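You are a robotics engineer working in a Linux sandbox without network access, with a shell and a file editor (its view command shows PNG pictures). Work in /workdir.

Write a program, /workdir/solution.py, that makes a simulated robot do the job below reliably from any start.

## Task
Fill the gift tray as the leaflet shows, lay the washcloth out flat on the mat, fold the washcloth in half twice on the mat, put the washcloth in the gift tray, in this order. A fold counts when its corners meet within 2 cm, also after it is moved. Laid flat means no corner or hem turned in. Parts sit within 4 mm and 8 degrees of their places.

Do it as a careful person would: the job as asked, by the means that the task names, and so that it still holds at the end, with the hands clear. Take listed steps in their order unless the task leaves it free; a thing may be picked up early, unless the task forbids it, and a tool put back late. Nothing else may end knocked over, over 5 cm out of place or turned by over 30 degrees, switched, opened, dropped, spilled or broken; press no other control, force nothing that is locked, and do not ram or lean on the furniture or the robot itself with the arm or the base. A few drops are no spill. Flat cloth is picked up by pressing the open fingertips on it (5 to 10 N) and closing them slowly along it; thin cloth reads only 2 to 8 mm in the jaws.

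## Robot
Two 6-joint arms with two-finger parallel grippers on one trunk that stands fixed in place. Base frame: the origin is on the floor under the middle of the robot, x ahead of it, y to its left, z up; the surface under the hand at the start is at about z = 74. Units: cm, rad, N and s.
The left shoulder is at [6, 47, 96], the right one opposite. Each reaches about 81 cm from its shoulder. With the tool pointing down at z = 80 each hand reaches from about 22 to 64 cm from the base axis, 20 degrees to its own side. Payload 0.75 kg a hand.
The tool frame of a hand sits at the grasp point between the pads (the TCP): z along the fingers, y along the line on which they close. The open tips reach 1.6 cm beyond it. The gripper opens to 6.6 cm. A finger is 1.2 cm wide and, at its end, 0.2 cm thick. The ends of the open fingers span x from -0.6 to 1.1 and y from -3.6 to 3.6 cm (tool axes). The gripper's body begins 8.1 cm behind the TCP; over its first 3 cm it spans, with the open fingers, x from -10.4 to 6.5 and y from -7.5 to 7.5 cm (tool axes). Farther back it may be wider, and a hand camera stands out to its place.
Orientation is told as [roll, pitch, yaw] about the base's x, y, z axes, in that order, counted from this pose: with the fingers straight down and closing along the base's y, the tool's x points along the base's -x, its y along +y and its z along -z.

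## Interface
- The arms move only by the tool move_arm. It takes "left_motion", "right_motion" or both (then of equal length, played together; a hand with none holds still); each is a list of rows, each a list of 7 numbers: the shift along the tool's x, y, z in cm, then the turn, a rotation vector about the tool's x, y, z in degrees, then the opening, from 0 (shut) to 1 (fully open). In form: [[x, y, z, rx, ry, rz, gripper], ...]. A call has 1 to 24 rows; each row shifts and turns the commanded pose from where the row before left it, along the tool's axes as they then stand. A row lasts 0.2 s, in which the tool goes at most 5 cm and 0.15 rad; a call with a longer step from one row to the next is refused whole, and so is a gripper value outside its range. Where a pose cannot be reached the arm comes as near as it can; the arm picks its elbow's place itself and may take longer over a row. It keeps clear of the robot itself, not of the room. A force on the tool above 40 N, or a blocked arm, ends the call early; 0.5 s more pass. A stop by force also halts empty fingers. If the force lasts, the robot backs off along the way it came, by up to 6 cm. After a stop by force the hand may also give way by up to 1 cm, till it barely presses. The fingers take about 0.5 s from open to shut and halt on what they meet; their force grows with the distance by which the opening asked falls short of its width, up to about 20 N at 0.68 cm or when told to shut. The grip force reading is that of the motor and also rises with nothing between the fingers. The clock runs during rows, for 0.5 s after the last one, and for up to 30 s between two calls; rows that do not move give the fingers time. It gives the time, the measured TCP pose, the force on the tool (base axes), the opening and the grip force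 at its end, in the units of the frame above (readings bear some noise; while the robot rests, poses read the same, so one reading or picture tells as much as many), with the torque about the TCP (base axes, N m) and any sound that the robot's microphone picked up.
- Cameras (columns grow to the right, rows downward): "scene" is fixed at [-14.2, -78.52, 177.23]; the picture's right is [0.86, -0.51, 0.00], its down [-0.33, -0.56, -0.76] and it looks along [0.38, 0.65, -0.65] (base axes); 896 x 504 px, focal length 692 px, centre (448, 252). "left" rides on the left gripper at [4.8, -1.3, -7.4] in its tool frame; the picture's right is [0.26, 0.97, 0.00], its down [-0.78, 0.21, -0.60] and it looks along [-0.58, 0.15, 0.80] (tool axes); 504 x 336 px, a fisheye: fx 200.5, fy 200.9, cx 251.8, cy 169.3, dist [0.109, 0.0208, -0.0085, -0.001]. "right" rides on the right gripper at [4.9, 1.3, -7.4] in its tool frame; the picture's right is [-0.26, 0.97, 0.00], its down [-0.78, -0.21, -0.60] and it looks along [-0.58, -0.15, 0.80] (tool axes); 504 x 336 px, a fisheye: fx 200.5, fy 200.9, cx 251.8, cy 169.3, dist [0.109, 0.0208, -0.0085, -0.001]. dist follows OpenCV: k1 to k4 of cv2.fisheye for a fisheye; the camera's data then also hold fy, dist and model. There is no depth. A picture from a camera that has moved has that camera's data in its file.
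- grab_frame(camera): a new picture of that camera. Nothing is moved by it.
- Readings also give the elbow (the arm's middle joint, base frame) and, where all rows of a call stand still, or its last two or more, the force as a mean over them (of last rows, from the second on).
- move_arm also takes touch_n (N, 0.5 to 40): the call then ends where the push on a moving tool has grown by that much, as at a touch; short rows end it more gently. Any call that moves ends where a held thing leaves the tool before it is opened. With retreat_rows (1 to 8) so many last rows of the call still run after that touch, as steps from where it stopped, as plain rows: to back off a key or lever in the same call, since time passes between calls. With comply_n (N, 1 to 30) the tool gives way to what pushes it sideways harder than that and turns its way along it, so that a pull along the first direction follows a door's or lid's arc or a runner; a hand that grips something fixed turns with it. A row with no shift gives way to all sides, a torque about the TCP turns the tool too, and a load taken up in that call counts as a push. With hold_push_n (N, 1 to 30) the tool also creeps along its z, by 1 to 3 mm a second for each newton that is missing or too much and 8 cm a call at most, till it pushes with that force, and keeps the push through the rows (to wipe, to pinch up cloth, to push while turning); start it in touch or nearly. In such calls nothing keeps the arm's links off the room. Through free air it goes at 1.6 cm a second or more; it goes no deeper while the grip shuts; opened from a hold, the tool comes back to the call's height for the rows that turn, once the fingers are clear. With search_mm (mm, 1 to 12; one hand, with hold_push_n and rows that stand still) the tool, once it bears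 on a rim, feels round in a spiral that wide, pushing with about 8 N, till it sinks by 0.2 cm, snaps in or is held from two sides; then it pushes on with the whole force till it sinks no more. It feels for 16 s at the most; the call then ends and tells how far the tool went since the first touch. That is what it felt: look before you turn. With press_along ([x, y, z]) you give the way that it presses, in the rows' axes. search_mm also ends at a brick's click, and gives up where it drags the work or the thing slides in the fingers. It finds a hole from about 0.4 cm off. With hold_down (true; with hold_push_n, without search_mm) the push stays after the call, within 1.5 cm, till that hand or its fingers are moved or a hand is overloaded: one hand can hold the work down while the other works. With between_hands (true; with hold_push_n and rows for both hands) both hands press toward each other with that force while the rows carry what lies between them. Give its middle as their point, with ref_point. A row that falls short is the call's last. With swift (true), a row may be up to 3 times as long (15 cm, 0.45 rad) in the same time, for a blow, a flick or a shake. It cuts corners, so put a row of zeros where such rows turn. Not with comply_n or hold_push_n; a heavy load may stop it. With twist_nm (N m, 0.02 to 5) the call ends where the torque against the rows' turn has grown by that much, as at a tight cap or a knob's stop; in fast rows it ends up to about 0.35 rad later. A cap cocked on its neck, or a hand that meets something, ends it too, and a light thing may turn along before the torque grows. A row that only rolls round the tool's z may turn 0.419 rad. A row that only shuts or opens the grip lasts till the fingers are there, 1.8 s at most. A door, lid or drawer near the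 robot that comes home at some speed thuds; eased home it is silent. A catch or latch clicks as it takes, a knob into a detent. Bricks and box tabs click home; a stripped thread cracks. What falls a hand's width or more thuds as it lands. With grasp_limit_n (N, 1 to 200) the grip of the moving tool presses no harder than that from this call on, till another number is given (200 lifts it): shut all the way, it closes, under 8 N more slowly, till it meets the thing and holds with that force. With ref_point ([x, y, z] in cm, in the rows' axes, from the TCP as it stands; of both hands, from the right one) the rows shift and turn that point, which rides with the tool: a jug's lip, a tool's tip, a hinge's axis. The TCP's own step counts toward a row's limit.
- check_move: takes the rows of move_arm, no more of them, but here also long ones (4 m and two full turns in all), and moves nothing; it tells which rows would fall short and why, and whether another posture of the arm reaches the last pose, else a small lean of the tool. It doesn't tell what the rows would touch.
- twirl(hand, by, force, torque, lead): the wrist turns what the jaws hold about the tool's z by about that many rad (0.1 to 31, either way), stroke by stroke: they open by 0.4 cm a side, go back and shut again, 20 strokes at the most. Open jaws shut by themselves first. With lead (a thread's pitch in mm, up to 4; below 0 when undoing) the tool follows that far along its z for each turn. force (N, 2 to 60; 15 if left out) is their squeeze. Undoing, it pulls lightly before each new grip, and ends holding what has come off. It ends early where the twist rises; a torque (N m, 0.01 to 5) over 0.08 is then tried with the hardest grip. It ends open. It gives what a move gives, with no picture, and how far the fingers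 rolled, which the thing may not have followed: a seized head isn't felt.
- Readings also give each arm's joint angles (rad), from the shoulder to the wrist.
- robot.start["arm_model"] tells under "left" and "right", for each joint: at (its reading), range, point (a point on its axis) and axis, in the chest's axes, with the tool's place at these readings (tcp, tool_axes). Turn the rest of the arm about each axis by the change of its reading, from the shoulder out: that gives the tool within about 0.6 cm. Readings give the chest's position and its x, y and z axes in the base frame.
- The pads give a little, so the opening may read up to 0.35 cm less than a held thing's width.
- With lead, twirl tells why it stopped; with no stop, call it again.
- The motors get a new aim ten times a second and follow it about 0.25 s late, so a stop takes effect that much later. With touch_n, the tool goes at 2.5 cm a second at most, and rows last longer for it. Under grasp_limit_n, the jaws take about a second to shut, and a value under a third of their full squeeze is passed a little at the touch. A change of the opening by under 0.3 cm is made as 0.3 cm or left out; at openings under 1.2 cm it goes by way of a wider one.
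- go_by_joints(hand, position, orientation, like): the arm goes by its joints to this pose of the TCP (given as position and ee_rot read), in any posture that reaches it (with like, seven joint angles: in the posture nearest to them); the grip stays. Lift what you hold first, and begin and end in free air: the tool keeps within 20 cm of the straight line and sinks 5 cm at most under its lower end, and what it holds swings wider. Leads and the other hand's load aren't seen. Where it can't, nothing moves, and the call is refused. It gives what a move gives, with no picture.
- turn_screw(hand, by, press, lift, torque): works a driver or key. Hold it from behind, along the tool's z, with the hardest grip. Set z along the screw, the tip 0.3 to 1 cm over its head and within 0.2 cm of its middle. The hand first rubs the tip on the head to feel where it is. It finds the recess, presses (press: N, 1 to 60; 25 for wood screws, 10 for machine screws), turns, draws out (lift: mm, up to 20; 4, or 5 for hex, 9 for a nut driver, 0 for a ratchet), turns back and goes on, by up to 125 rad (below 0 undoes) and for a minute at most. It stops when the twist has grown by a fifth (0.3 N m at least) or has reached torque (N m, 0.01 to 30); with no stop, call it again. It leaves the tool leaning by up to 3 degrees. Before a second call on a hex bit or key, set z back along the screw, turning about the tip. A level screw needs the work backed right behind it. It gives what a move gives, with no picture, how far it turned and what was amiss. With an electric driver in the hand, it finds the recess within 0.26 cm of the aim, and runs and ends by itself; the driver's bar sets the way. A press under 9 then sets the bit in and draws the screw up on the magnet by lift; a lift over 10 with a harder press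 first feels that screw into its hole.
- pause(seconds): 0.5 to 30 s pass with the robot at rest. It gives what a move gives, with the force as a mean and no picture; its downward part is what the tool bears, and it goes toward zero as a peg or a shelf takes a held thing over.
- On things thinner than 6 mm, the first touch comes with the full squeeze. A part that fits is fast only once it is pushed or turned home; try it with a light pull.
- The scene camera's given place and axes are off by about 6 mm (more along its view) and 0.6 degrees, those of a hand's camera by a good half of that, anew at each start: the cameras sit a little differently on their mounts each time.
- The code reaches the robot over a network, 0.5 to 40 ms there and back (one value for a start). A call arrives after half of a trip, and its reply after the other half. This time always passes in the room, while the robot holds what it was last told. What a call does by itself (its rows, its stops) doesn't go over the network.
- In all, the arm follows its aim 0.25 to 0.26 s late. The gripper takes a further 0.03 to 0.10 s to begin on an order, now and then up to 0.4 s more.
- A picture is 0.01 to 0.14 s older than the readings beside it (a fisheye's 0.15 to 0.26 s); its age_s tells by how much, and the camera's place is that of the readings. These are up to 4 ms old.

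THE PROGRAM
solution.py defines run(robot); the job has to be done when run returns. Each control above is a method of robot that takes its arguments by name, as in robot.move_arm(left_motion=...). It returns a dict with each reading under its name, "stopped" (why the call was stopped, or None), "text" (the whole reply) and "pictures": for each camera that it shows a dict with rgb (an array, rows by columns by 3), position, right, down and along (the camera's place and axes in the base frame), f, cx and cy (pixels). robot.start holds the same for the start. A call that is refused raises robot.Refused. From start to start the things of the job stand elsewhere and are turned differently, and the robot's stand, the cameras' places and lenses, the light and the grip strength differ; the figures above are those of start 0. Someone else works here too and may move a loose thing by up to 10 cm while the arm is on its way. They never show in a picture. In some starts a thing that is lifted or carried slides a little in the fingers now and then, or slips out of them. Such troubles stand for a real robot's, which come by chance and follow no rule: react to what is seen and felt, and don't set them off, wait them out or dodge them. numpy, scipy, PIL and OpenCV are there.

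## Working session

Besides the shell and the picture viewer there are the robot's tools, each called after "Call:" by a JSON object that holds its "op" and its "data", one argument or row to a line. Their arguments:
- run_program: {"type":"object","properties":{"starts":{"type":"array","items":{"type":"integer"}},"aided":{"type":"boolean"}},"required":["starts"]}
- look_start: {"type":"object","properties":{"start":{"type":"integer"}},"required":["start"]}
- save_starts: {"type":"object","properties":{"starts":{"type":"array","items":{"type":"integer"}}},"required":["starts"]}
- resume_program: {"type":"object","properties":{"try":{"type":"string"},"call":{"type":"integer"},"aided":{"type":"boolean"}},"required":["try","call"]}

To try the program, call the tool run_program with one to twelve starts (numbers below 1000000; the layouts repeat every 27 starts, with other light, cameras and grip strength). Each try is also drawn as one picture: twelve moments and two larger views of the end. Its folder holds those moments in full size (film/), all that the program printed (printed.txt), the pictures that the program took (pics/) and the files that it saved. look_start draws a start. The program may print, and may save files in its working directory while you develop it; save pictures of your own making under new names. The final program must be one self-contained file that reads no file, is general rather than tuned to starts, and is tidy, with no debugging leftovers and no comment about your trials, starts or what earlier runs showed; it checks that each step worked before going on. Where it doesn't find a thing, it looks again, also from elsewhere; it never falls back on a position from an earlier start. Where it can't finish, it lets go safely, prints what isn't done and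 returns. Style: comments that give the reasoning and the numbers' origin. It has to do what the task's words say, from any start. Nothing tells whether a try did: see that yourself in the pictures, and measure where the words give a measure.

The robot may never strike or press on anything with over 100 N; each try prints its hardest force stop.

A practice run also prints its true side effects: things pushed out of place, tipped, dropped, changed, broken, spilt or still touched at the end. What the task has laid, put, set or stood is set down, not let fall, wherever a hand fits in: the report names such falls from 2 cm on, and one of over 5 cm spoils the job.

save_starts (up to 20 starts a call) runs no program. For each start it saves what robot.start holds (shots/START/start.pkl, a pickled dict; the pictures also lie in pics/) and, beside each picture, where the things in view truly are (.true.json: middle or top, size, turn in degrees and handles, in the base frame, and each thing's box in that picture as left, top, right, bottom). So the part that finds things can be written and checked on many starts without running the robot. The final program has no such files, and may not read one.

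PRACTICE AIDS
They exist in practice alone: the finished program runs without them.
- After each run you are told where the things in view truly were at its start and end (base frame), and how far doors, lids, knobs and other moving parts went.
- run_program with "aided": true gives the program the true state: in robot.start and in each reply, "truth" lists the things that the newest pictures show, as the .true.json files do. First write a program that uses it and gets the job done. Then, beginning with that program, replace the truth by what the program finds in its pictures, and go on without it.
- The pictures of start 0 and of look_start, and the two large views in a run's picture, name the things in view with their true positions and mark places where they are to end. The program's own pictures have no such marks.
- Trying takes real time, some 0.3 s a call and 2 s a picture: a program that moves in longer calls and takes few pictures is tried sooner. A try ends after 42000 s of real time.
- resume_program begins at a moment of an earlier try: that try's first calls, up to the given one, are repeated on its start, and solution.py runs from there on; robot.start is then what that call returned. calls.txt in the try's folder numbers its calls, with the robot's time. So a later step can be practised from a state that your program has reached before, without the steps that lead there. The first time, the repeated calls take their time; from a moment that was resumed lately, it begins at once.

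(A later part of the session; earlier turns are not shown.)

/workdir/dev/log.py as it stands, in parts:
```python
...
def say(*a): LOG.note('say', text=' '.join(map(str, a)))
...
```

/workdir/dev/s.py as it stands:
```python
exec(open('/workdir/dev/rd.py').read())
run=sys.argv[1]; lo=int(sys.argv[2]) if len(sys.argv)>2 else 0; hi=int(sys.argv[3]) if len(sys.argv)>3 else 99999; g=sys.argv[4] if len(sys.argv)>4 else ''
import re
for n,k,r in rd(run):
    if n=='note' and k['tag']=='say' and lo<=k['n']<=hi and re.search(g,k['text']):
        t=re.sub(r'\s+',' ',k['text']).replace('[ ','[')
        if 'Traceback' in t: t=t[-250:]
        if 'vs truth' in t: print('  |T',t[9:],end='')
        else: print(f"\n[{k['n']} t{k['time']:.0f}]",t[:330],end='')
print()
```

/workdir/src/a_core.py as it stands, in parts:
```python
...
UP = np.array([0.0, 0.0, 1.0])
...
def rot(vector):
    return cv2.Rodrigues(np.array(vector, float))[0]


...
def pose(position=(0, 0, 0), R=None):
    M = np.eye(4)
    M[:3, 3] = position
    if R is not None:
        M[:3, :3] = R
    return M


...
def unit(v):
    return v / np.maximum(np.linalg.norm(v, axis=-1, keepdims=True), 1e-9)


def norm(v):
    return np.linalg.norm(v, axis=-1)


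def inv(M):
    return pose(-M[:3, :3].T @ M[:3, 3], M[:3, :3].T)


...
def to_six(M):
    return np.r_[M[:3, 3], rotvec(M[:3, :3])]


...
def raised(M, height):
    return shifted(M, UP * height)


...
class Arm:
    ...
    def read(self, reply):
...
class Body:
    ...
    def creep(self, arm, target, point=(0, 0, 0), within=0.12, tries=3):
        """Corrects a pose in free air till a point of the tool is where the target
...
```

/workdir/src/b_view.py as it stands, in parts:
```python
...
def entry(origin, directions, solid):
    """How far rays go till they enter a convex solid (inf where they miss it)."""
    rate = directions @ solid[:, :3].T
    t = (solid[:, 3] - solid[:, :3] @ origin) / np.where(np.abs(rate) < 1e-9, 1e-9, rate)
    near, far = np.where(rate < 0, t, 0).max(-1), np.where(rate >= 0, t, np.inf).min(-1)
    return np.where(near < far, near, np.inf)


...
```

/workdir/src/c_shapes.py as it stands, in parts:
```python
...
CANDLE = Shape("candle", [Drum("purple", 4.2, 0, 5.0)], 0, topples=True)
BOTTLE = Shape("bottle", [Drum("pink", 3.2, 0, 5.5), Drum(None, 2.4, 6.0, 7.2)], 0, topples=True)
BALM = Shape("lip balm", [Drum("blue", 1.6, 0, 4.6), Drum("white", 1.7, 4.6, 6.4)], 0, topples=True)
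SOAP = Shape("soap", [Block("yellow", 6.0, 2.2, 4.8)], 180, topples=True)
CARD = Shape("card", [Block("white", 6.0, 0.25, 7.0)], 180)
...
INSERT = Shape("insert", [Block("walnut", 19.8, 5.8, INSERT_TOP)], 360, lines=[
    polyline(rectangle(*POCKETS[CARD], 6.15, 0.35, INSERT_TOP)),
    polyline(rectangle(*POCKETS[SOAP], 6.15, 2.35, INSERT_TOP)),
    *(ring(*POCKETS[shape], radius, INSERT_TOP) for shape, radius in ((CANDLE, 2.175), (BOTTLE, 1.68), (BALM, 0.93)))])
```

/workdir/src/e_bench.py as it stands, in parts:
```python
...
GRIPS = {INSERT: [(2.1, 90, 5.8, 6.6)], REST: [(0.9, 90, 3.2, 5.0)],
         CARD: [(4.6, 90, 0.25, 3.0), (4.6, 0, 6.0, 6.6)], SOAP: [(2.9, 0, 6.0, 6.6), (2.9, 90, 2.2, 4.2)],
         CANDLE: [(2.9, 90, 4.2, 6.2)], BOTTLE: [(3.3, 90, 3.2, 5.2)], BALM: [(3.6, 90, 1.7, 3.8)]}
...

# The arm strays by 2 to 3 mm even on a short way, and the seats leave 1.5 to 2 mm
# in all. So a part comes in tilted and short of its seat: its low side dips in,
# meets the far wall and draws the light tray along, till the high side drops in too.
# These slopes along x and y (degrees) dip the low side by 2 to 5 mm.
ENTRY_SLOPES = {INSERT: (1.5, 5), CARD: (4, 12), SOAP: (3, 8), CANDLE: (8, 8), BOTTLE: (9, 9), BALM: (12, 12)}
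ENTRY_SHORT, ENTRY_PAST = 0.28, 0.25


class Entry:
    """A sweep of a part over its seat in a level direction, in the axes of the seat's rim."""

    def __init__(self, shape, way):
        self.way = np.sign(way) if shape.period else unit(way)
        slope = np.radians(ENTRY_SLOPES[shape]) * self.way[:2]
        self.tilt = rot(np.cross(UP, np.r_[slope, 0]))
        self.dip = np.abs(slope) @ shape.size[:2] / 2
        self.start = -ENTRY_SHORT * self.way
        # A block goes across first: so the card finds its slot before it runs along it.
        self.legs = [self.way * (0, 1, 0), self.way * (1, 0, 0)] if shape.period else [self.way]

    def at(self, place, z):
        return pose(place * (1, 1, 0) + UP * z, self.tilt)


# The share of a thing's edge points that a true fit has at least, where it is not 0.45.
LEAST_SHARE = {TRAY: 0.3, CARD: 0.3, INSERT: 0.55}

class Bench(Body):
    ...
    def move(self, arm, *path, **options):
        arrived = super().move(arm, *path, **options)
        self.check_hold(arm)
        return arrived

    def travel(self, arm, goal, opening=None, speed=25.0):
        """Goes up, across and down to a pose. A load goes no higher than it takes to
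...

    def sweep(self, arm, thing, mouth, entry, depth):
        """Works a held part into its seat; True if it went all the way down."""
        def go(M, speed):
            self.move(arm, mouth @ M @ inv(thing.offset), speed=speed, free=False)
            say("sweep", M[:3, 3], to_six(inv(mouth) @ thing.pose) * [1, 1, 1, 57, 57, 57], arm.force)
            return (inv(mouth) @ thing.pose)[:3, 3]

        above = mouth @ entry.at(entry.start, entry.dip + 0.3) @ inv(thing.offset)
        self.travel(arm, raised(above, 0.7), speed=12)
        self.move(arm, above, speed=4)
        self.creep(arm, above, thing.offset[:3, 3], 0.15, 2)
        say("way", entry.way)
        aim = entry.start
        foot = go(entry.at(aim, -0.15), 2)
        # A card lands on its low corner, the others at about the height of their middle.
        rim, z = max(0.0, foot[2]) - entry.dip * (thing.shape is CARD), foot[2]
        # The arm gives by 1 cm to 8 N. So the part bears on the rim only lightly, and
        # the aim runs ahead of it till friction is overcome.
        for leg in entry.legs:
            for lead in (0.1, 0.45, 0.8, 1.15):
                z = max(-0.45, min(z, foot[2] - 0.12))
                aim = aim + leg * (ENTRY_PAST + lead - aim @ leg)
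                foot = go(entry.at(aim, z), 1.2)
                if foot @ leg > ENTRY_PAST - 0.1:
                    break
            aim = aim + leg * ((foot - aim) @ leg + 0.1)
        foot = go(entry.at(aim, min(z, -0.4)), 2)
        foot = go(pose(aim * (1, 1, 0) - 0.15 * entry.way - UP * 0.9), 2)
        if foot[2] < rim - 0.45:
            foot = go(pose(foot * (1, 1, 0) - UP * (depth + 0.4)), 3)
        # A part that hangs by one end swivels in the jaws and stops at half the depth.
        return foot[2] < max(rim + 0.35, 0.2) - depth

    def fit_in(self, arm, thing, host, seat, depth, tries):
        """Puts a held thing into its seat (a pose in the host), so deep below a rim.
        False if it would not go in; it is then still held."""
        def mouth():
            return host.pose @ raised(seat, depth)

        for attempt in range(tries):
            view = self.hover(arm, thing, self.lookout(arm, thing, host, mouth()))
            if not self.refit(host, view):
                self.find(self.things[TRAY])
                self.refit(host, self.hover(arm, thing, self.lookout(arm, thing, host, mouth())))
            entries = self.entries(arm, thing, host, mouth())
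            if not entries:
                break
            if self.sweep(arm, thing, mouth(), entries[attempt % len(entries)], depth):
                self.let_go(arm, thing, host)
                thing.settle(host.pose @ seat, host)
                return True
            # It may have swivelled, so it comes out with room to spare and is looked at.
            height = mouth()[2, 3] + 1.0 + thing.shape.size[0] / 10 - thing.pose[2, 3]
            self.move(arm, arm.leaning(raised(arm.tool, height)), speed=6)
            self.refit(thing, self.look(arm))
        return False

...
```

```bash
cd /workdir; cat dev/sw.py dev/log.py dev/xc.py dev/e7.py dev/build.sh dev/rd.py; ls runs
```

```text
exec(open('/workdir/dev/rd.py').read())
import re
# sweep steps with the truth: sw.py RUN lo hi
run,lo,hi=sys.argv[1],int(sys.argv[2]),int(sys.argv[3]); log=rd(run); C=calls(log); tr={}; TR={}; part=None
for i,(nm,k,r) in enumerate(C):
    tr={**tr,**tdict(r.get('truth'))}; TR[i+1]=tr
SH={s.name:s for s in SHAPES}
for n,k,r in log:
    if n!='note' or k['tag']!='say': continue
    t=k['text']; w=t.split()[0]
    if w=='refit' and ' held' in t: part=t[6:t.index(' held')]
    if not lo<=k['n']<=hi: continue
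    v=[float(x) for x in re.findall(r'-?\d+\.\d*',t)]
    if w=='way': print(run[9:],k['n'],part,'way',v[:2])
    if w=='seated': print('  ',t)
    if w=='sweep':
        sh=SH[part]; a,b=TR[k['n']][TN[part]],TR[k['n']]['gift tray' if sh is INSERT else 'wooden insert']
        e=apply(inv(upright(*b['centre'],b['yaw'])),a['centre'])-((0,10.2,1.2+1.5) if sh is INSERT else (*POCKETS[sh],1.5+sh.size[2]/2))
        print(f"   aim {v[0]:+.2f},{v[1]:+.2f},{v[2]:+.2f} est {v[3]:+.2f},{v[4]:+.2f},{v[5]:+.2f} F{v[-1]:3.0f} | true mid {e[0]:+.2f},{e[1]:+.2f},{e[2]:+.2f} t{a['tilt']} y{wrap(a['yaw']-b['yaw']):.0f} host {b['centre'][0]},{b['centre'][1]},{b['yaw']:.0f}")


# ---- development only: logging wrapper ----
import pickle, traceback, time
np.set_printoptions(precision=2, suppress=True, linewidth=200)
class Logged:
    def __init__(s, robot):
        s.r = robot; s.start = robot.start; s.Refused = robot.Refused; s.log = [('start', {}, robot.start)]
        s.truth = {a['name'] + ('_goal' if 'top' in a and a['name'] == 'gift tray' else ''): a for a in robot.start.get('truth') or []}
        s.time = 0; s.n = 0
    def __getattr__(s, name):
        f = getattr(s.r, name)
        def g(**k):
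            r = f(**k); s.n += 1; s.log.append((name, k, r)); s.time = r.get('time', s.time)
            for a in r.get('truth') or []:
                s.truth[a['name'] + ('_goal' if 'top' in a and a['name'] == 'gift tray' else '')] = a
            if r.get('stopped'): s.note('say', text='STOP ' + str(r['stopped']))
            if 'out of reach' in r['text']: s.note('say', text='SHORT ' + str([l for l in r['text'].split(chr(10)) if 'out of reach' in l]))
            return r
        return g
    def note(s, tag, **k): s.log.append(('note', dict(tag=tag, n=s.n, time=s.time, **k), {}))
    def save(s): pickle.dump(s.log, open('log.pkl', 'wb'))
LOG = None
_look = Body.look
def _logged_look(self, arm):
    v = _look(self, arm)
    LOG.note('view', arm=arm.name, q=v.q, errors=arm.errors.copy(), mounts=list(arm.mounts), width=arm.width, camera=v.camera, tool=v.tool, colour=self.table_colour[arm.name])
    return v
Body.look = _logged_look
def say(*a): LOG.note('say', text=' '.join(map(str, a)))
def logged(main):
    def run(robot):
        global LOG
        LOG = Logged(robot); t0 = time.time()
        try: main(LOG)
        except Exception as e: LOG.note('say', text=traceback.format_exc()); print('EXC', repr(e))
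        finally:
            LOG.save(); print('sim', LOG.time, 'real', round(time.time() - t0), 'cpu', round(time.process_time()))
    return run
def TP(name):
    a = LOG.truth[name]; return upright(*a['centre'], a.get('yaw', 0))
# ---- shared aided helpers ----
LAYOUT = {(37.8,-21.3):0,(40.0,-38.2):1,(42.8,-43.3):2,(38.8,-28.6):3,(55.7,-30.6):4,(45.0,-24.3):5,(36.4,-34.5):6,(44.0,-43.5):7,(47.2,-35.2):8,(44.5,-37.8):9,(44.6,-36.6):10,(34.9,-35.0):11,(55.2,-41.1):12,(52.0,-37.7):13,(40.7,-28.6):14,(43.8,-26.4):15,(46.8,-44.6):16,(45.4,-29.7):17,(37.3,-45.2):18,(37.4,-45.6):19,(45.6,-44.9):20,(45.2,-51.8):21,(45.4,-45.3):22,(44.0,-23.1):23,(54.1,-34.1):24,(39.1,-32.8):25,(44.0,-46.5):26}
def layout():
    c = LOG.truth['gift tray']['centre'][:2]
    return LAYOUT[min(LAYOUT, key=lambda k: norm(np.array(k) - c))]
def near(yaw, to, period=180): return to + wrap(yaw - to, period)
def viewing(arm, point, distance, yaw, tilt=0.0, ahead=8.0):
    point = np.array(point, float)
    for t in range(int(tilt), 80, 3):
        M = arm.hand(point, yaw, t)
        d = M[:3, :3] @ np.array([-np.sin(np.radians(ahead)), 0, np.cos(np.radians(ahead))])
        M[:3, 3] = point - distance * d - M[:3, :3] @ arm.mount()[:3, 3]
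        if arm.solve(M) is not None: return M
    raise Trouble('no view')
def start_aided(robot):
    global G, MAT
    b = Body(robot); MAT, views = calibrate(b)
    LOG.note('cal', mat=MAT, errors={a.name: a.errors for a in b.arms}, mounts={a.name: a.mounts for a in b.arms})
    G = MAT @ inv(upright(*LOG.truth['mat']['top'], 0))
    return b
def scene(b, tag, show=True):
    if b.moved: b.pause()
    b.robot.grab_frame(camera='scene'); w = LOG.truth['washcloth']; LOG.note('scene', name=tag)
    C = apply(G, w['own_corners'])
    if show: say(tag, (C - MAT[:3, 3]).round(1).tolist(), w['lies_open'])
    return C
TN={'tray':'gift tray','insert':'wooden insert','candle':'lavender candle','bottle':'bath salts bottle','lip balm':'lip balm','soap':'honey soap','card':'gift card','card rest':'card rest'}
def tpose(name):
    a = LOG.truth[TN[name]]; return G @ upright(*a['centre'], a['yaw']) @ pose((0, 0, -a['size'][2] / 2))
def audit(p, tag):
    o = []
    for t in p.known():
        if TN[t.name] in LOG.truth:
            e = to_six(inv(tpose(t.name)) @ t.pose); o.append(f'{t.name[:6]} {e[0]:.2f},{e[1]:.2f},{e[2]:.2f},{np.degrees(e[5]):.0f}d')
    say('audit', tag, ' | '.join(o))
_refit = Bench.refit
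def refit(self, thing, view):
    ok = _refit(self, thing, view)
    if TN[thing.name] in LOG.truth and LOG.truth[TN[thing.name]].get('tilt', 0) < 3:
        e = to_six(inv(tpose(thing.name)) @ thing.pose); say('   vs truth', e[:3], round(np.degrees(e[5]), 1))
    return ok
Bench.refit = refit
def main(robot):
    global G
    p = Packer(robot); p.mat, views = calibrate(p)
    LOG.note('cal', mat=p.mat, errors={a.name: a.errors for a in p.arms}, mounts={a.name: a.mounts for a in p.arms})
    G = p.mat @ inv(upright(*LOG.truth['mat']['top'], 0))
    p.take_stock(views); audit(p, 'stock')
    p.fill_tray(); audit(p, 'end')
run = logged(main)
#!/bin/bash
cd /workdir; cat src/[a-y]_*.py dev/log.py dev/xc.py "$@" > solution.py; python3 -c "import ast;ast.parse(open('solution.py').read())" && python3 -m pyflakes solution.py 2>/dev/null | head
import sys,pickle,glob; sys.path.insert(0,'/workdir/dev')
import os,time
SRC=sorted(glob.glob('/workdir/src/[a-y]_*.py'))
exec(''.join(open(f).read() for f in SRC))
from sheet import sheet
np.set_printoptions(precision=2,suppress=True,linewidth=200)
def rd(run): return pickle.load(open(f'/workdir/runs/{run}/log.pkl','rb'))
def calls(log): return [e for e in log if e[0] not in ('note','start')]
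def tdict(tr): return {a['name']+('_goal' if 'top' in a and a['name']=='gift tray' else ''):a for a in tr or []}
def views(log, final=True):
    """Views of a log; calibration pictures get the final calibration"""
    st=log[0][2]; arms={h:Arm(h,st) for h in ('left','right')}; out=[]; tr=tdict(st.get('truth'))
    cal=[k for n,k,r in log if n=='note' and k['tag']=='cal']
    for n,k,r in log:
        if r.get('truth'): tr={**tr,**tdict(r['truth'])}
        if n=='grab_frame': pic=r['pictures'][k['camera']]
        if n=='note' and k['tag']=='view':
            a=arms[k['arm']]; a.q=k['q']; a.errors=k['errors']; a.mounts=k['mounts']; a.width=k['width']
            if final and cal and k['n']<=cal[0]['n']: a.errors=cal[0]['errors'][a.name]; a.mounts=cal[0]['mounts'][a.name]
            v=View(pic,a.tool@a.mount(),a); v.balance(k['colour']); v.truth=tr; v.n=k['n']; v.width=a.width; out.append(v)
    return out
def bgr(v): return np.uint8(v.rgb[:,:,::-1]).copy()
def TPv(v,name): a=v.truth[name]; return upright(*a['centre'],a.get('yaw',0))
def rectify(v,F,xr,yr,res,z=0):
    X,Y=np.meshgrid(np.arange(xr[0],xr[1],res),np.arange(yr[1],yr[0],-res))
    uv=v.project(apply(F,np.stack([X,Y,np.full_like(X,z)],-1))).astype(np.float32)
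    return cv2.remap(bgr(v),uv[...,0],uv[...,1],cv2.INTER_CUBIC)
def says(run, grep=''):
    for n,k,r in rd(run):
        if n=='note' and k['tag']=='say' and grep in k['text']: print(f"[{k['n']} t{k['time']:.0f}]",k['text'])
def shots(log):
    """(call number, camera, picture, scene tag)"""
    out=[]; n=0
    for i,(nm,k,r) in enumerate(log):
        if nm in('note','start'): continue
        n+=1
        if nm=='grab_frame':
            nx=log[i+1][1] if i+1<len(log) else {}
            out.append((n,k['camera'],r['pictures'][k['camera']],nx.get('name','')))
    return out
def crop(p,P,half=130):
    C=inv(camera_pose(p)); c=apply(C,P); u=np.array([p['cx'],p['cy']])+p['f']*c[:2]/c[2]; h=int(half*140/c[2])
    im=cv2.getRectSubPix(np.ascontiguousarray(p['rgb'][:,:,::-1]),(3*h,2*h),tuple(map(float,u))); return cv2.resize(im,(504,336),interpolation=cv2.INTER_CUBIC)
def film(run,lo=0,hi=9999,cams=('scene','left','right'),cols=5,scale=0.75,P=(40,0,85),half=130,out='/workdir/dev/v.png',show=True):
    S=[s for s in shots(rd(run)) if lo<=s[0]<=hi and s[1] in cams]
    ims=[crop(p,P,half) if c=='scene' else p['rgb'][:,:,::-1] for n,c,p,t in S]; lab=[f'{run[-2:]} {n} {c[0]} {t}' for n,c,p,t in S]
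    if show: sheet(ims,cols,labels=lab,scale=scale,out=out)
    return ims,lab
TN={'tray':'gift tray','insert':'wooden insert','candle':'lavender candle','bottle':'bath salts bottle','lip balm':'lip balm','soap':'honey soap','card':'gift card','card rest':'card rest'}
SHAPES=[TRAY,INSERT,CANDLE,BOTTLE,BALM,SOAP,CARD,REST]
def calG(log):
    cal=[k for n,k,r in log if n=='note' and k['tag']=='cal'][0]
    for n,k,r in log:
        t=tdict(r.get('truth'))
        if 'mat' in t: return cal['mat']@inv(upright(*t['mat']['top'],0))
def truepose(tr,sh,G):
    a=tr[TN[sh.name]]; return G@upright(*a['centre'],a['yaw'])@pose((0,0,-a['size'][2]/2))
003_start0
004_start15
004_start16
004_start2
005_start0
005_start3
006_start1
006_start13
006_start16
006_start18
006_start2
006_start20
006_start22
006_start26
007_start1
007_start13
007_start16
007_start18
007_start2
007_start20
007_start22
007_start24
007_start26
007_start4
008_start3
008_start7
009_start1
009_start12
009_start2
009_start7
010_start54
010_start57
010_start60
010_start66
010_start72
010_start73
010_start74
010_start78
012_start127
012_start128
012_start131
012_start132
012_start57
012_start81
012_start87
012_start92
012_start93
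012_start94
012_start98
012_start99
013_start135
013_start141
013_start146
013_start147
013_start152
013_start153
013_start154
013_start158
013_start57
```

```bash
cd /workdir; python3 dev/sw.py 013_start135 0 999; python3 dev/sw.py 013_start147 0 999 | head -60
```

```text
135 126 insert way [1.0, 1.0]
   aim -0.28,-0.28,-0.15 est -0.41,-0.24,-0.10 F  2 | true mid -0.32,-0.15,+0.00 t5 y0 host 37.8,-27.5,-111
   aim -0.28,+0.35,-0.22 est -0.46,+0.03,-0.37 F  1 | true mid -0.34,+0.17,-0.30 t6 y0 host 37.8,-27.5,-111
   aim -0.28,+0.70,-0.45 est -0.52,+0.13,-0.53 F  2 | true mid -0.52,+0.10,-0.40 t7 y-1 host 37.9,-27.6,-111
   aim -0.28,+1.05,-0.45 est -0.52,+0.42,-0.63 F  2 | true mid -0.43,+0.13,-0.60 t9 y-1 host 38.1,-27.6,-111
   aim +0.35,+0.52,-0.45 est -0.10,+0.41,-0.65 F -1 | true mid -0.02,+0.18,-0.60 t9 y-1 host 38.1,-27.6,-111
   aim +0.70,+0.52,-0.45 est +0.15,+0.33,-0.74 F -2 | true mid +0.24,+0.07,-0.70 t8 y-1 host 38.1,-27.6,-111
   aim +1.05,+0.52,-0.45 est +0.51,+0.30,-0.80 F -2 | true mid +0.15,+0.11,-0.80 t8 y0 host 38.0,-27.9,-112
   aim +0.61,+0.52,-0.45 est +0.68,+0.16,-0.89 F -4 | true mid +0.01,+0.02,-0.90 t8 y1 host 37.9,-28.0,-113
   aim +0.46,+0.37,-0.90 est +0.62,+0.37,-1.29 F -1 | true mid +0.09,-0.02,-1.30 t4 y0 host 38.0,-28.0,-112
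   aim +0.62,+0.37,-2.30 est +0.30,+0.44,-1.95 F  6 | true mid -0.13,-0.01,-1.90 t0 y0 host 38.0,-28.0,-112
   seated insert [ 0.34  0.42 -0.1  -0.07  0.28 -0.26] 0.84
135 156 card way [1.0, -1.0]
   aim -0.28,+0.28,-0.15 est -0.53,+0.44,+0.27 F  6 | true mid -0.22,-0.34,+0.00 t11 y-1 host 47.6,-31.7,-112
   aim -0.28,-0.35,+0.15 est -0.46,-0.02,+0.19 F -0 | true mid -0.16,-0.74,-0.10 t13 y0 host 47.6,-31.7,-112
   aim -0.28,-0.70,+0.07 est -0.43,-0.36,+0.20 F -1 | true mid -0.12,-0.84,-0.10 t14 y0 host 47.4,-31.7,-112
   aim +0.35,-0.46,+0.07 est -0.13,-0.38,+0.13 F  0 | true mid +0.10,-0.85,-0.10 t13 y0 host 47.4,-31.7,-112
   aim +0.70,-0.46,+0.01 est +0.12,-0.42,+0.16 F -0 | true mid +0.19,-0.82,-0.10 t14 y0 host 47.2,-31.9,-112
   aim +1.05,-0.46,+0.01 est +0.43,-0.44,+0.21 F  0 | true mid +0.18,-0.83,-0.10 t13 y1 host 47.1,-32.1,-113
   aim +0.53,-0.46,-0.40 est +0.44,-0.31,-0.21 F  4 | true mid +0.05,-0.78,-0.50 t13 y0 host 47.1,-32.2,-113
   aim +0.38,-0.31,-0.90 est +0.34,-0.29,-1.00 F  0 | true mid -0.26,-0.04,-1.20 t4 y1 host 47.1,-32.2,-113
   aim +0.34,-0.29,-2.00 est +0.17,-0.01,-1.26 F 12 | true mid -0.21,+0.09,-1.50 t3 y1 host 47.2,-32.1,-113
   seated card [-0.1  -0.06 -0.05  0.21  0.05  0.37] 0.49
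135 182 soap way [1.0, -1.0]
   aim -0.28,+0.28,-0.15 est -0.38,+0.28,-0.10 F  1 | true mid -0.28,-0.19,+0.10 t8 y0 host 47.2,-32.1,-112
   aim -0.28,-0.35,-0.22 est -0.22,-0.03,-0.22 F -2 | true mid -0.18,-0.40,+0.00 t8 y1 host 47.1,-32.1,-113
   aim -0.28,-0.70,-0.34 est -0.22,-0.28,-0.15 F -2 | true mid -0.14,-0.49,+0.00 t9 y1 host 46.9,-32.0,-113
   aim +0.35,-0.38,-0.34 est +0.15,-0.37,-0.22 F -2 | true mid +0.17,-0.47,+0.00 t8 y1 host 46.8,-32.0,-113
   aim +0.25,-0.38,-0.40 est +0.31,-0.33,-0.32 F  2 | true mid +0.23,-0.34,-0.10 t8 y1 host 46.7,-32.1,-113
   aim +0.10,-0.23,-0.90 est +0.24,-0.35,-1.06 F  1 | true mid -0.15,+0.05,-0.80 t1 y1 host 46.6,-32.2,-113
   aim +0.24,-0.35,-2.00 est +0.26,-0.20,-1.84 F  6 | true mid -0.06,+0.08,-1.60 t0 y1 host 46.7,-32.2,-113
   seated soap [ 0.54 -0.35 -0.3   0.93 -0.46 -0.29] 0.8
   seated soap [ 0.12  0.12 -0.21  2.1   0.19 -0.06] 0.82
135 211 candle way [0.76, -0.65]
   aim -0.21,+0.18,-0.15 est -0.22,+0.22,-0.22 F  0 | true mid +0.03,-0.09,+0.00 t7 y0 host 46.6,-32.3,-113
   aim +0.27,-0.23,-0.34 est +0.17,-0.09,-0.46 F -2 | true mid +0.20,-0.24,-0.30 t7 y0 host 46.4,-32.4,-113
   aim +0.22,-0.18,-0.40 est +0.34,-0.12,-0.39 F -3 | true mid +0.20,-0.24,-0.20 t7 y0 host 46.3,-32.5,-113
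   aim +0.10,-0.09,-0.90 est +0.26,-0.18,-1.07 F -0 | true mid -0.10,-0.04,-0.90 t2 y0 host 46.3,-32.5,-113
   aim +0.26,-0.18,-2.00 est +0.25,-0.04,-1.81 F 10 | true mid -0.01,-0.00,-1.60 t1 y0 host 46.4,-32.4,-113
   seated candle [ 0.11 -0.01 -0.18 -0.05 -0.31 -0.  ] 0.82
135 235 bottle way [0.62, -0.79]
   aim -0.17,+0.22,-0.15 est -0.05,+0.01,-0.27 F  1 | true mid +0.50,-0.45,-0.10 t9 y1 host 46.4,-32.4,-113
   aim +0.22,-0.27,-0.39 est +0.08,-0.08,-0.22 F -2 | true mid +0.54,-0.54,-0.10 t9 y0 host 46.3,-32.5,-113
   aim +0.43,-0.55,-0.39 est +0.31,-0.29,-0.08 F -1 | true mid +0.46,-0.49,-0.00 t10 y1 host 46.1,-32.7,-114
   aim +0.32,-0.41,-0.40 est +0.24,-0.25,-0.25 F  2 | true mid +0.37,-0.53,-0.10 t9 y1 host 46.1,-32.7,-114
   aim +0.23,-0.29,-0.90 est +0.26,-0.27,-0.92 F -0 | true mid +0.03,-0.03,-0.70 t0 y1 host 46.1,-32.7,-114
   aim +0.26,-0.27,-2.00 est +0.13,-0.20,-1.77 F  9 | true mid -0.06,-0.15,-1.60 t0 y0 host 46.1,-32.7,-113
   seated bottle [-0.05 -0.06  0.12  0.08  1.02  0.01] 0.72
135 258 lip balm way [0.57, -0.83]
   aim -0.16,+0.23,-0.15 est -0.17,+0.19,-0.07 F  1 | true mid +0.19,-0.44,+0.00 t12 y-10 host 46.1,-32.7,-113
   aim +0.20,-0.29,-0.19 est +0.21,-0.26,+0.01 F -2 | true mid +0.62,-0.76,+0.10 t13 y-9 host 46.1,-32.7,-114
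   aim +0.24,-0.36,-0.40 est +0.22,-0.24,-0.02 F 10 | true mid +0.62,-0.76,+0.10 t13 y-9 host 46.1,-32.7,-114
   aim +0.16,-0.23,-0.90 est -0.18,-0.00,-0.25 F 10 | true mid -0.02,-0.06,-0.10 t5 y-11 host 46.1,-32.7,-114
135 270 lip balm way [-0.57, 0.82]
   aim +0.16,-0.23,-0.15 est +0.08,-0.18,-0.00 F  5 | true mid -0.44,+0.41,-0.30 t14 y-10 host 46.1,-32.7,-114
   aim -0.20,+0.29,-0.12 est -0.16,+0.08,-0.13 F  1 | true mid -0.55,+0.55,-0.40 t14 y-11 host 46.2,-32.6,-113
   aim -0.15,+0.21,-0.40 est -0.21,+0.06,-0.50 F  2 | true mid -0.48,+0.37,-0.80 t14 y-11 host 46.3,-32.6,-113
   aim -0.06,+0.09,-0.90 est -0.03,+0.03,-0.84 F -2 | true mid +0.04,+0.08,-1.00 t3 y-11 host 46.2,-32.5,-114
   aim -0.03,+0.03,-2.00 est -0.10,+0.14,-1.47 F 14 | true mid -0.10,-0.02,-1.60 t2 y-12 host 46.2,-32.6,-113
   seated lip balm [ 0.2   0.02  0.01 -0.32 -1.13  0.  ] 0.88
147 88 insert way [1.0, 1.0]
   aim -0.28,-0.28,-0.15 est -0.11,-0.19,-0.11 F  2 | true mid -0.21,+0.04,-0.20 t4 y1 host 46.6,-47.8,-123
   aim -0.28,+0.35,-0.23 est -0.30,+0.02,-0.38 F -1 | true mid -0.40,+0.15,-0.40 t7 y0 host 46.7,-47.8,-123
   aim -0.28,+0.70,-0.45 est -0.46,+0.44,-0.62 F  1 | true mid -0.40,+0.15,-0.70 t8 y0 host 47.1,-47.9,-123
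   aim +0.35,+0.54,-0.45 est -0.11,+0.37,-0.64 F  2 | true mid -0.07,+0.01,-0.70 t7 y0 host 47.1,-47.9,-123
   aim +0.70,+0.54,-0.45 est +0.21,+0.24,-0.80 F  1 | true mid +0.07,-0.02,-0.90 t7 y1 host 47.0,-48.0,-123
   aim +0.31,+0.54,-0.45 est +0.31,+0.46,-0.31 F -2 | true mid +0.10,+0.12,-0.40 t7 y0 host 47.0,-48.2,-123
   aim +0.16,+0.39,-0.90 est +0.43,+0.51,-1.39 F  0 | true mid +0.12,-0.11,-1.50 t3 y0 host 47.1,-48.3,-123
   aim +0.43,+0.51,-2.30 est +0.28,+0.53,-1.87 F  8 | true mid -0.02,-0.08,-1.90 t0 y0 host 47.1,-48.3,-123
   seated insert [ 0.29  0.47  0.05  0.2  -0.21 -0.61] 0.86
147 127 card way [1.0, -1.0]
   aim -0.28,+0.28,-0.15 est -0.17,+0.38,+0.09 F  7 | true mid +0.03,-0.42,+0.10 t13 y0 host 55.5,-53.8,-123
   aim -0.28,-0.35,-0.03 est -0.21,-0.07,-0.08 F -1 | true mid +0.08,-0.86,-0.10 t14 y0 host 55.5,-53.8,-123
   aim -0.28,-0.70,-0.20 est -0.01,-0.51,-0.10 F  1 | true mid +0.07,-0.88,-0.10 t14 y1 host 55.1,-53.7,-124
   aim +0.35,-0.61,-0.22 est +0.19,-0.52,-0.19 F -0 | true mid +0.29,-0.85,-0.20 t14 y1 host 55.1,-53.7,-124
   aim +0.29,-0.61,-0.40 est +0.26,-0.44,-0.19 F  2 | true mid +0.23,-0.77,-0.20 t14 y1 host 55.0,-53.8,-124
   aim +0.14,-0.46,-0.90 est +0.11,-0.48,-0.97 F  1 | true mid -0.13,-0.05,-0.90 t1 y0 host 55.0,-53.8,-124
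   aim +0.11,-0.48,-2.00 est +0.13,-0.43,-1.68 F  5 | true mid -0.08,-0.13,-1.60 t1 y0 host 55.1,-53.8,-124
   seated card [-0.13  0.03  0.03  0.01 -0.04 -0.03] 0.48
147 152 soap way [1.0, -1.0]
   aim -0.28,+0.28,-0.15 est -0.38,+0.09,-0.24 F  5 | true mid -0.28,-0.39,-0.10 t8 y1 host 55.1,-53.8,-124
   aim -0.28,-0.35,-0.36 est -0.32,-0.01,-0.21 F -0 | true mid -0.28,-0.39,+0.00 t9 y1 host 55.0,-53.8,-124
   aim -0.28,-0.70,-0.36 est -0.23,-0.41,-0.22 F -1 | true mid -0.28,-0.39,+0.00 t8 y1 host 54.6,-53.6,-124
   aim +0.35,-0.51,-0.36 est +0.32,-0.59,-0.32 F -0 | true mid +0.16,-0.34,-0.10 t8 y1 host 54.4,-53.6,-124
   aim +0.42,-0.51,-0.40 est +0.31,-0.59,-0.34 F -1 | true mid +0.16,-0.34,-0.10 t8 y1 host 54.4,-53.6,-124
   aim +0.27,-0.36,-0.90 est +0.16,-0.38,-0.92 F  0 | true mid -0.13,+0.10,-0.70 t1 y0 host 54.5,-53.6,-123
   aim +0.16,-0.38,-2.00 est +0.11,-0.27,-1.82 F  2 | true mid -0.03,+0.13,-1.60 t1 y1 host 54.6,-53.6,-124
   seated soap [-0.06  0.22 -0.27  0.77 -0.52  0.3 ] 0.81
147 176 candle way [0.54, -0.84]
   aim -0.15,+0.24,-0.15 est -0.20,+0.22,-0.35 F  2 | true mid +0.00,-0.12,-0.20 t8 y1 host 54.6,-53.6,-124
   aim +0.19,-0.29,-0.45 est +0.14,-0.15,-0.65 F -1 | true mid +0.17,-0.25,-0.60 t8 y1 host 54.4,-53.7,-123
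   aim +0.17,-0.26,-0.45 est +0.24,-0.34,-0.61 F -1 | true mid +0.17,-0.25,-0.50 t8 y0 host 54.2,-53.7,-123
   aim +0.09,-0.13,-0.90 est +0.09,-0.39,-1.13 F  1 | true mid -0.13,+0.03,-1.00 t1 y1 host 54.2,-53.6,-123
   aim +0.09,-0.39,-2.00 est +0.04,-0.27,-1.77 F 10 | true mid -0.19,+0.12,-1.60 t0 y0 host 54.2,-53.6,-123
   seated candle [ 0.12 -0.4  -0.11  0.24 -0.88 -0.01] 0.81
   seated candle [-0.05 -0.22 -0.06  0.56 -0.06  5.28] 0.84
147 203 bottle way [0.35, -0.94]
   aim -0.10,+0.26,-0.15 est -0.15,+0.22,-0.35 F  1 | true mid +0.10,-0.42,-0.30 t9 y1 host 54.2,-53.6,-123
   aim +0.12,-0.33,-0.45 est +0.01,-0.17,-0.37 F -2 | true mid +0.19,-0.64,-0.30 t10 y1 host 54.1,-53.6,-124
   aim +0.09,-0.25,-0.45 est +0.02,-0.20,-0.35 F -2 | true mid +0.19,-0.64,-0.30 t10 y2 host 54.1,-53.6,-124
   aim +0.04,-0.11,-0.90 est +0.09,-0.10,-1.02 F  1 | true mid -0.00,+0.19,-0.90 t0 y0 host 53.9,-53.6,-124
   aim +0.09,-0.10,-2.00 est +0.03,+0.06,-1.74 F 13 | true mid +0.05,+0.03,-1.60 t1 y0 host 54.1,-53.6,-123
   seated bottle [-0.01  0.01  0.21 -0.11  0.92  0.01] 0.76
147 226 lip balm way [0.28, -0.96]
   aim -0.08,+0.27,-0.15 est -0.04,-0.01,-0.50 F  1 | true mid +0.21,-0.56,-0.50 t11 y1 host 54.1,-53.6,-124
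   aim +0.10,-0.34,-0.45 est +0.12,-0.18,-0.38 F -1 | true mid +0.32,-0.73,-0.40 t12 y0 host 54.0,-53.6,-124
   aim +0.08,-0.29,-0.45 est -0.06,-0.09,-0.38 F  1 | true mid +0.13,-0.62,-0.40 t12 y1 host 54.0,-53.6,-124
   aim +0.04,-0.15,-0.90 est -0.02,+0.02,-0.88 F  0 | true mid -0.01,+0.13,-0.80 t0 y1 host 54.0,-53.6,-124
   aim -0.02,+0.02,-2.00 est -0.08,+0.22,-1.69 F  6 | true mid -0.01,-0.02,-1.60 t0 y-1 host 54.2,-53.6,-123
   seated lip balm [-0.17  0.05 -0.04 -0.28 -0.93 -0.  ] 0.84
```

```bash
cd /workdir; python3 - <<'EOF'
import re
p='src/e_bench.py'; s=open(p).read()
a=s.index('# The arm strays by 2 to 3 mm even'); b=s.index("# The share of a thing's edge points")
s=s[:a]+'''# The arm strays by 2 to 3 mm even on a short way, and the seats leave 1.5 to 2 mm
# in all. So a part comes in tilted and short of its seat: its low side dips in,
# meets the far wall and draws the light tray along, till the high side drops in too.
# The slopes along x and y (degrees) are about two thirds of those that would jam.
ENTRY_SLOPES = {INSERT: (3, 4.5), CARD: (6, 12), SOAP: (7, 7), CANDLE: (10, 10), BOTTLE: (13, 13), BALM: (18, 18)}
ENTRY_SHORT, ENTRY_PAST = 0.28, 0.2


class Entry:
    """A sweep of a part over its seat in a level direction, in the axes of the seat's rim."""

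    def __init__(self, shape, way):
        self.way = np.sign(way) if shape.period else unit(way)
        self.slope = np.radians(ENTRY_SLOPES[shape]) * self.way[:2]
        self.start = -ENTRY_SHORT * self.way
        dips = np.abs(self.slope) * shape.size[:2] / 2
        # A block goes across first, so that its long sides guide it while it goes along.
        self.legs = [self.way * (0, 1, 0), self.way * (1, 0, 0)] if shape.period else [self.way]
        # The height of the foot's middle when it lands, and of its high side above that.
        self.landing, self.dip = (dips[0] - dips[1], dips[0]) if shape.period else (0.0, norm(dips))

    def at(self, place, z, shares=(1, 1)):
        return pose(place * (1, 1, 0) + UP * z, rot(np.cross(UP, np.r_[self.slope * shares, 0])))


'''+s[b:]
a=s.index('    def sweep(self'); b=s.index('    def fit_in(self')
s=s[:a]+'''    def sweep(self, arm, thing, mouth, entry, depth):
        """Works a held part into its seat; True if it went all the way down."""
        def go(place, z, shares, speed=1.5):
            self.move(arm, mouth @ entry.at(place, z, shares) @ inv(thing.offset), speed=speed, free=False)
            say("sweep", np.r_[place[:2], z], to_six(inv(mouth) @ thing.pose) * [1, 1, 1, 57, 57, 57], arm.force)
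            return (inv(mouth) @ thing.pose)[:3, 3]

        above = mouth @ entry.at(entry.start, entry.dip + 0.5) @ inv(thing.offset)
        self.travel(arm, raised(above, 0.7), speed=12)
        self.move(arm, above, speed=4)
        self.creep(arm, above, thing.offset[:3, 3], 0.15, 2)
        say("way", entry.way)
        # The arm gives by 1 cm to 8 N, and a part that hangs by one end swivels in the jaws
        # from 5 N on. So the aim lies only 3 mm below the part, and runs ahead of it
        # till friction is overcome.
        aim, shares = entry.start, (1, 1)
        foot = go(aim, entry.landing - 0.3, shares, 2)
        rim = max(0.0, foot[2] - entry.landing)
        for leg in entry.legs:
            if leg is not entry.legs[0]:
                foot = go(aim + 0.2 * entry.legs[0], rim - entry.landing - 0.25, shares)
                aim, shares = foot + 0.1 * entry.legs[0], (1, 0)
            for lead in (0.3, 0.7, 1.1):
                aim = aim + leg * (ENTRY_PAST + lead - aim @ leg)
                foot = go(aim, max(foot[2] - 0.25, -0.7), shares)
                if foot @ leg > ENTRY_PAST - 0.05:
                    break
        # It keeps pushing on, tilted, till the high side is well below the rim.
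        for z in (0.55, 0.85):
            aim = aim + 0.25 * entry.way
            foot = go(aim, rim - entry.dip - z, shares)
            if foot[2] < rim - entry.dip - 0.25:
                foot = go(foot, min(foot[2] - 0.3, -1.1), (0, 0), 2)
                return go(foot, -depth - 0.4, (0, 0), 3)[2] < rim + 0.45 - depth
        return False

'''+s[b:]
s=s.replace("CARD: [(4.6, 90, 0.25, 3.0), (4.6, 0, 6.0, 6.6)]","CARD: [(3.4, 90, 0.25, 3.0), (4.6, 0, 6.0, 6.6)]")
open(p,'w').write(s)
EOF
for r in 013_start146 013_start141 013_start154; do echo == $r; python3 dev/s.py $r 0 999 'LOST|STOP|SHORT|Trouble|take|width|set down|tray shift' | cut -c1-170 | head -45; done
```

```text
== 013_start146

[36 t31] tray shift [10. -13. 0.]
[42 t43] take tray [0.16 0.21 0.24] [-1.1 0.6 1.5]
[43 t44] width 0.58 23.3
[56 t62] SHORT ["left hand out of reach, approached as far as the arm can: row 3 (row 3: the arm would meet the robot's body; short by 0.7 cm and 0.0 rad)"]
[57 t64] SHORT ["left hand out of reach, approached as far as the arm can: row 2 (row 2: the arm would meet the robot's body; short by 0.3 cm and 0.0 rad)"]
[65 t75] LOST the insert cannot be brought within reach
[75 t87] SHORT ["left hand out of reach, approached as far as the arm can: row 3 (row 3: the arm would meet the robot's body; short by 1.2 cm and 0.0 rad)"]
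[84 t102] LOST the insert cannot be brought within reach
[94 t114] SHORT ["left hand out of reach, approached as far as the arm can: row 3 (row 3: the arm would meet the robot's body; short by 1.4 cm and 0.0 rad)"]
[95 t117] SHORT ["left hand out of reach, approached as far as the arm can: row 12 (row 12: the arm would meet the robot's body; short by 0.4 cm and 0.0 rad)"]
[103 t129] LOST the insert cannot be brought within reach
[113 t141] SHORT ["left hand out of reach, approached as far as the arm can: row 3 (row 3: the arm would meet the robot's body; short by 0.9 cm and 0.0 rad)"]
[122 t156] LOST the insert cannot be brought within reach
[132 t169] SHORT ["left hand out of reach, approached as far as the arm can: row 4 (row 4: the arm would meet the robot's body; short by 0.3 cm and 0.0 rad)"]
[133 t172] STOP stopped in row 12 (left hand): the force on the tool changed by as much as was asked; the commanded pose now lies on the row's line, as far along as the t
[148 t192] take insert [0.24 -0.15 -0.17] [0.7 -0.1 0.8]
[149 t194] width 5.74 22.5
[154 t199] set down insert [-0.09 -0.23 -0.08 -0.01 0.01 -0. ] [-2.2 5.3 9.3]
[169 t221] take insert [-0.12 -0.25 0.24] [0.2 -1. 0.9]
[170 t223] width 5.74 23.2
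[195 t254] LOST the insert is not in its seat
[207 t269] sist(things[shape], lambda: self.pack(shape)) ~~~~~~~~~~~~^^^^^^^^^^^^^^^^^^^^^^^^^^^^^^^^^^^^^^^^^ File "solution.py", line 1506, in persist raise Trouble(f"t
== 013_start141

[36 t31] tray shift [6. -4. 0.]
[43 t44] take tray [0.05 -0.13 0.07] [0.2 0.5 2.1]
[44 t45] width 0.57 22.2
[60 t64] take insert [-0.02 0.18 -0.04] [1.1 0. 0.3]
[61 t65] width 5.75 21.8
[66 t70] set down insert [-0.09 0.13 -0.05 0. 0. -0. ] [-2.4 5.7 7.4]
[81 t90] take insert [0.06 0.2 -0.03] [-1.3 -0.9 1.5]
[82 t91] width 5.75 21.9
[106 t121] take card [-0.07 0.03 -0.24] [-0.1 0.4 0.3]
[107 t122] width 5.95 7.2
[116 t135] STOP stopped in row 7 (left hand): the force on the tool passed its limit at 62 N (the readings are from after the stop); the commanded pose is now the measure
[116 t135] take card rest [-0.13 0.24 -2.2 ] [1. -0.3 -0.1]
[117 t136] LOST the left hand missed the card rest
[130 t151] take card [0.02 -0.27 0.22] [0.3 -0.9 1.8]
[131 t154] width 0.25 9.9
[141 t165] take card rest [0.1 -0.22 0.18] [0.7 0.8 1.7]
[142 t166] width 3.12 21.6
[149 t174] set down card rest [0.15 -0.4 -0.1 -0.01 -0. 0. ] [-4. 6.8 12. ]
[160 t190] take card [0.1 -0.07 0.38] [0.9 0.2 1.7]
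[161 t191] width 0.2 21.9
[186 t224] take soap [0.04 -0.12 0.03] [0.6 0.8 0.9]
[187 t225] width 5.92 22.0
[218 t263] take candle [0.05 0.09 0.16] [-0.2 -0.4 1.5]
[219 t264] width 4.1 22.0
[281 t339] set down candle [-0.09 -0.08 0.31 -0. 0.01 0. ] [-4.2 -0.3 15.7]
[283 t343] LOST the candle would not go into the insert
[296 t357] take candle [0.17 0.11 0.09] [0.8 -0.1 1.3]
[297 t359] width 4.08 22.1
[359 t434] set down candle [0.15 -0.27 0.38 -0.01 -0.01 0. ] [-10.5 -0.8 18.3]
[361 t438] LOST the candle would not go into the insert
[372 t450] take candle [0.09 -0. 0.11] [1.2 -0.2 0.7]
[373 t451] width 4.1 22.1
[433 t522] set down candle [0.25 -0.11 0.3 -0.01 -0.01 -0. ] [-2.5 1.2 13. ]
[435 t525] LOST the candle would not go into the insert
[448 t541] take candle [-0.21 -0.17 0.49] [4.7 0.6 -2.5]
[449 t542] width 3.98 22.1
[455 t551] set down candle [-0.11 -0.13 0.03 -0.01 -0. 0.01] [-3.6 -4.2 5.6]
[462 t560] take candle [0.03 0.17 0.16] [-0.5 0.3 0.5]
[463 t562] width 4.1 22.0
[526 t635] LOST the candle is not in its seat
[538 t650] LOST the candle cannot be brought within reach
[550 t666] sist(things[shape], lambda: self.pack(shape)) ~~~~~~~~~~~~^^^^^^^^^^^^^^^^^^^^^^^^^^^^^^^^^^^^^^^^^ File "solution.py", line 1506, in persist raise Trouble(f"t
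== 013_start154

[36 t33] tray shift [4. -11. 0.]
[43 t46] take tray [0.33 0.03 0.2 ] [0.4 0. 0.3]
[44 t47] width 0.55 29.1
[73 t87] take insert [-0.32 -0.05 -0.02] [-0.8 1.2 0.9]
[74 t88] width 5.74 28.8
[79 t93] set down insert [0. 0.07 0.25 0. 0. -0. ] [-3.7 7.6 11.2]
[96 t115] take insert [-0.09 0.09 0.32] [-1. 0.4 0.4]
[97 t116] width 5.74 29.2
[123 t152] take card [0.63 -0.15 0.39] [-3.3 -5.6 0.9]
[124 t153] LOST the right hand missed the card
[140 t175] take card [0.58 -0.16 0.36] [-2.7 -4. 1.2]
[141 t177] LOST the right hand missed the card
[156 t198] take card [0.52 0. 0.17] [-2.7 -5.1 1.5]
[157 t199] width 0.19 29.3
[198 t249] take soap [-0.1 -0.23 0.06] [0.3 0.3 0.8]
[199 t250] width 5.91 29.2
[238 t304] take candle [-0.21 -0.06 -0.13] [0.4 -0.5 0.9]
[239 t306] width 4.07 29.0
[262 t336] LOST the candle is not in its seat
[280 t358] take candle [0.09 -0.04 0.3 ] [-0.1 0.7 1. ]
[281 t359] width 4.07 29.2
[283 t362] STOP stopped in row 3 (right hand): the held thing left the tool; the commanded pose is now the measured one
[283 t362] LOST the candle slipped out of the right hand
[289 t370] LOST the candle cannot be brought within reach
[295 t381] LOST the candle cannot be brought within reach
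[301 t392] LOST the candle cannot be brought within reach
[307 t403] sist(things[shape], lambda: self.pack(shape)) ~~~~~~~~~~~~^^^^^^^^^^^^^^^^^^^^^^^^^^^^^^^^^^^^^^^^^ File "solution.py", line 1506, in persist raise Trouble(f"t
```

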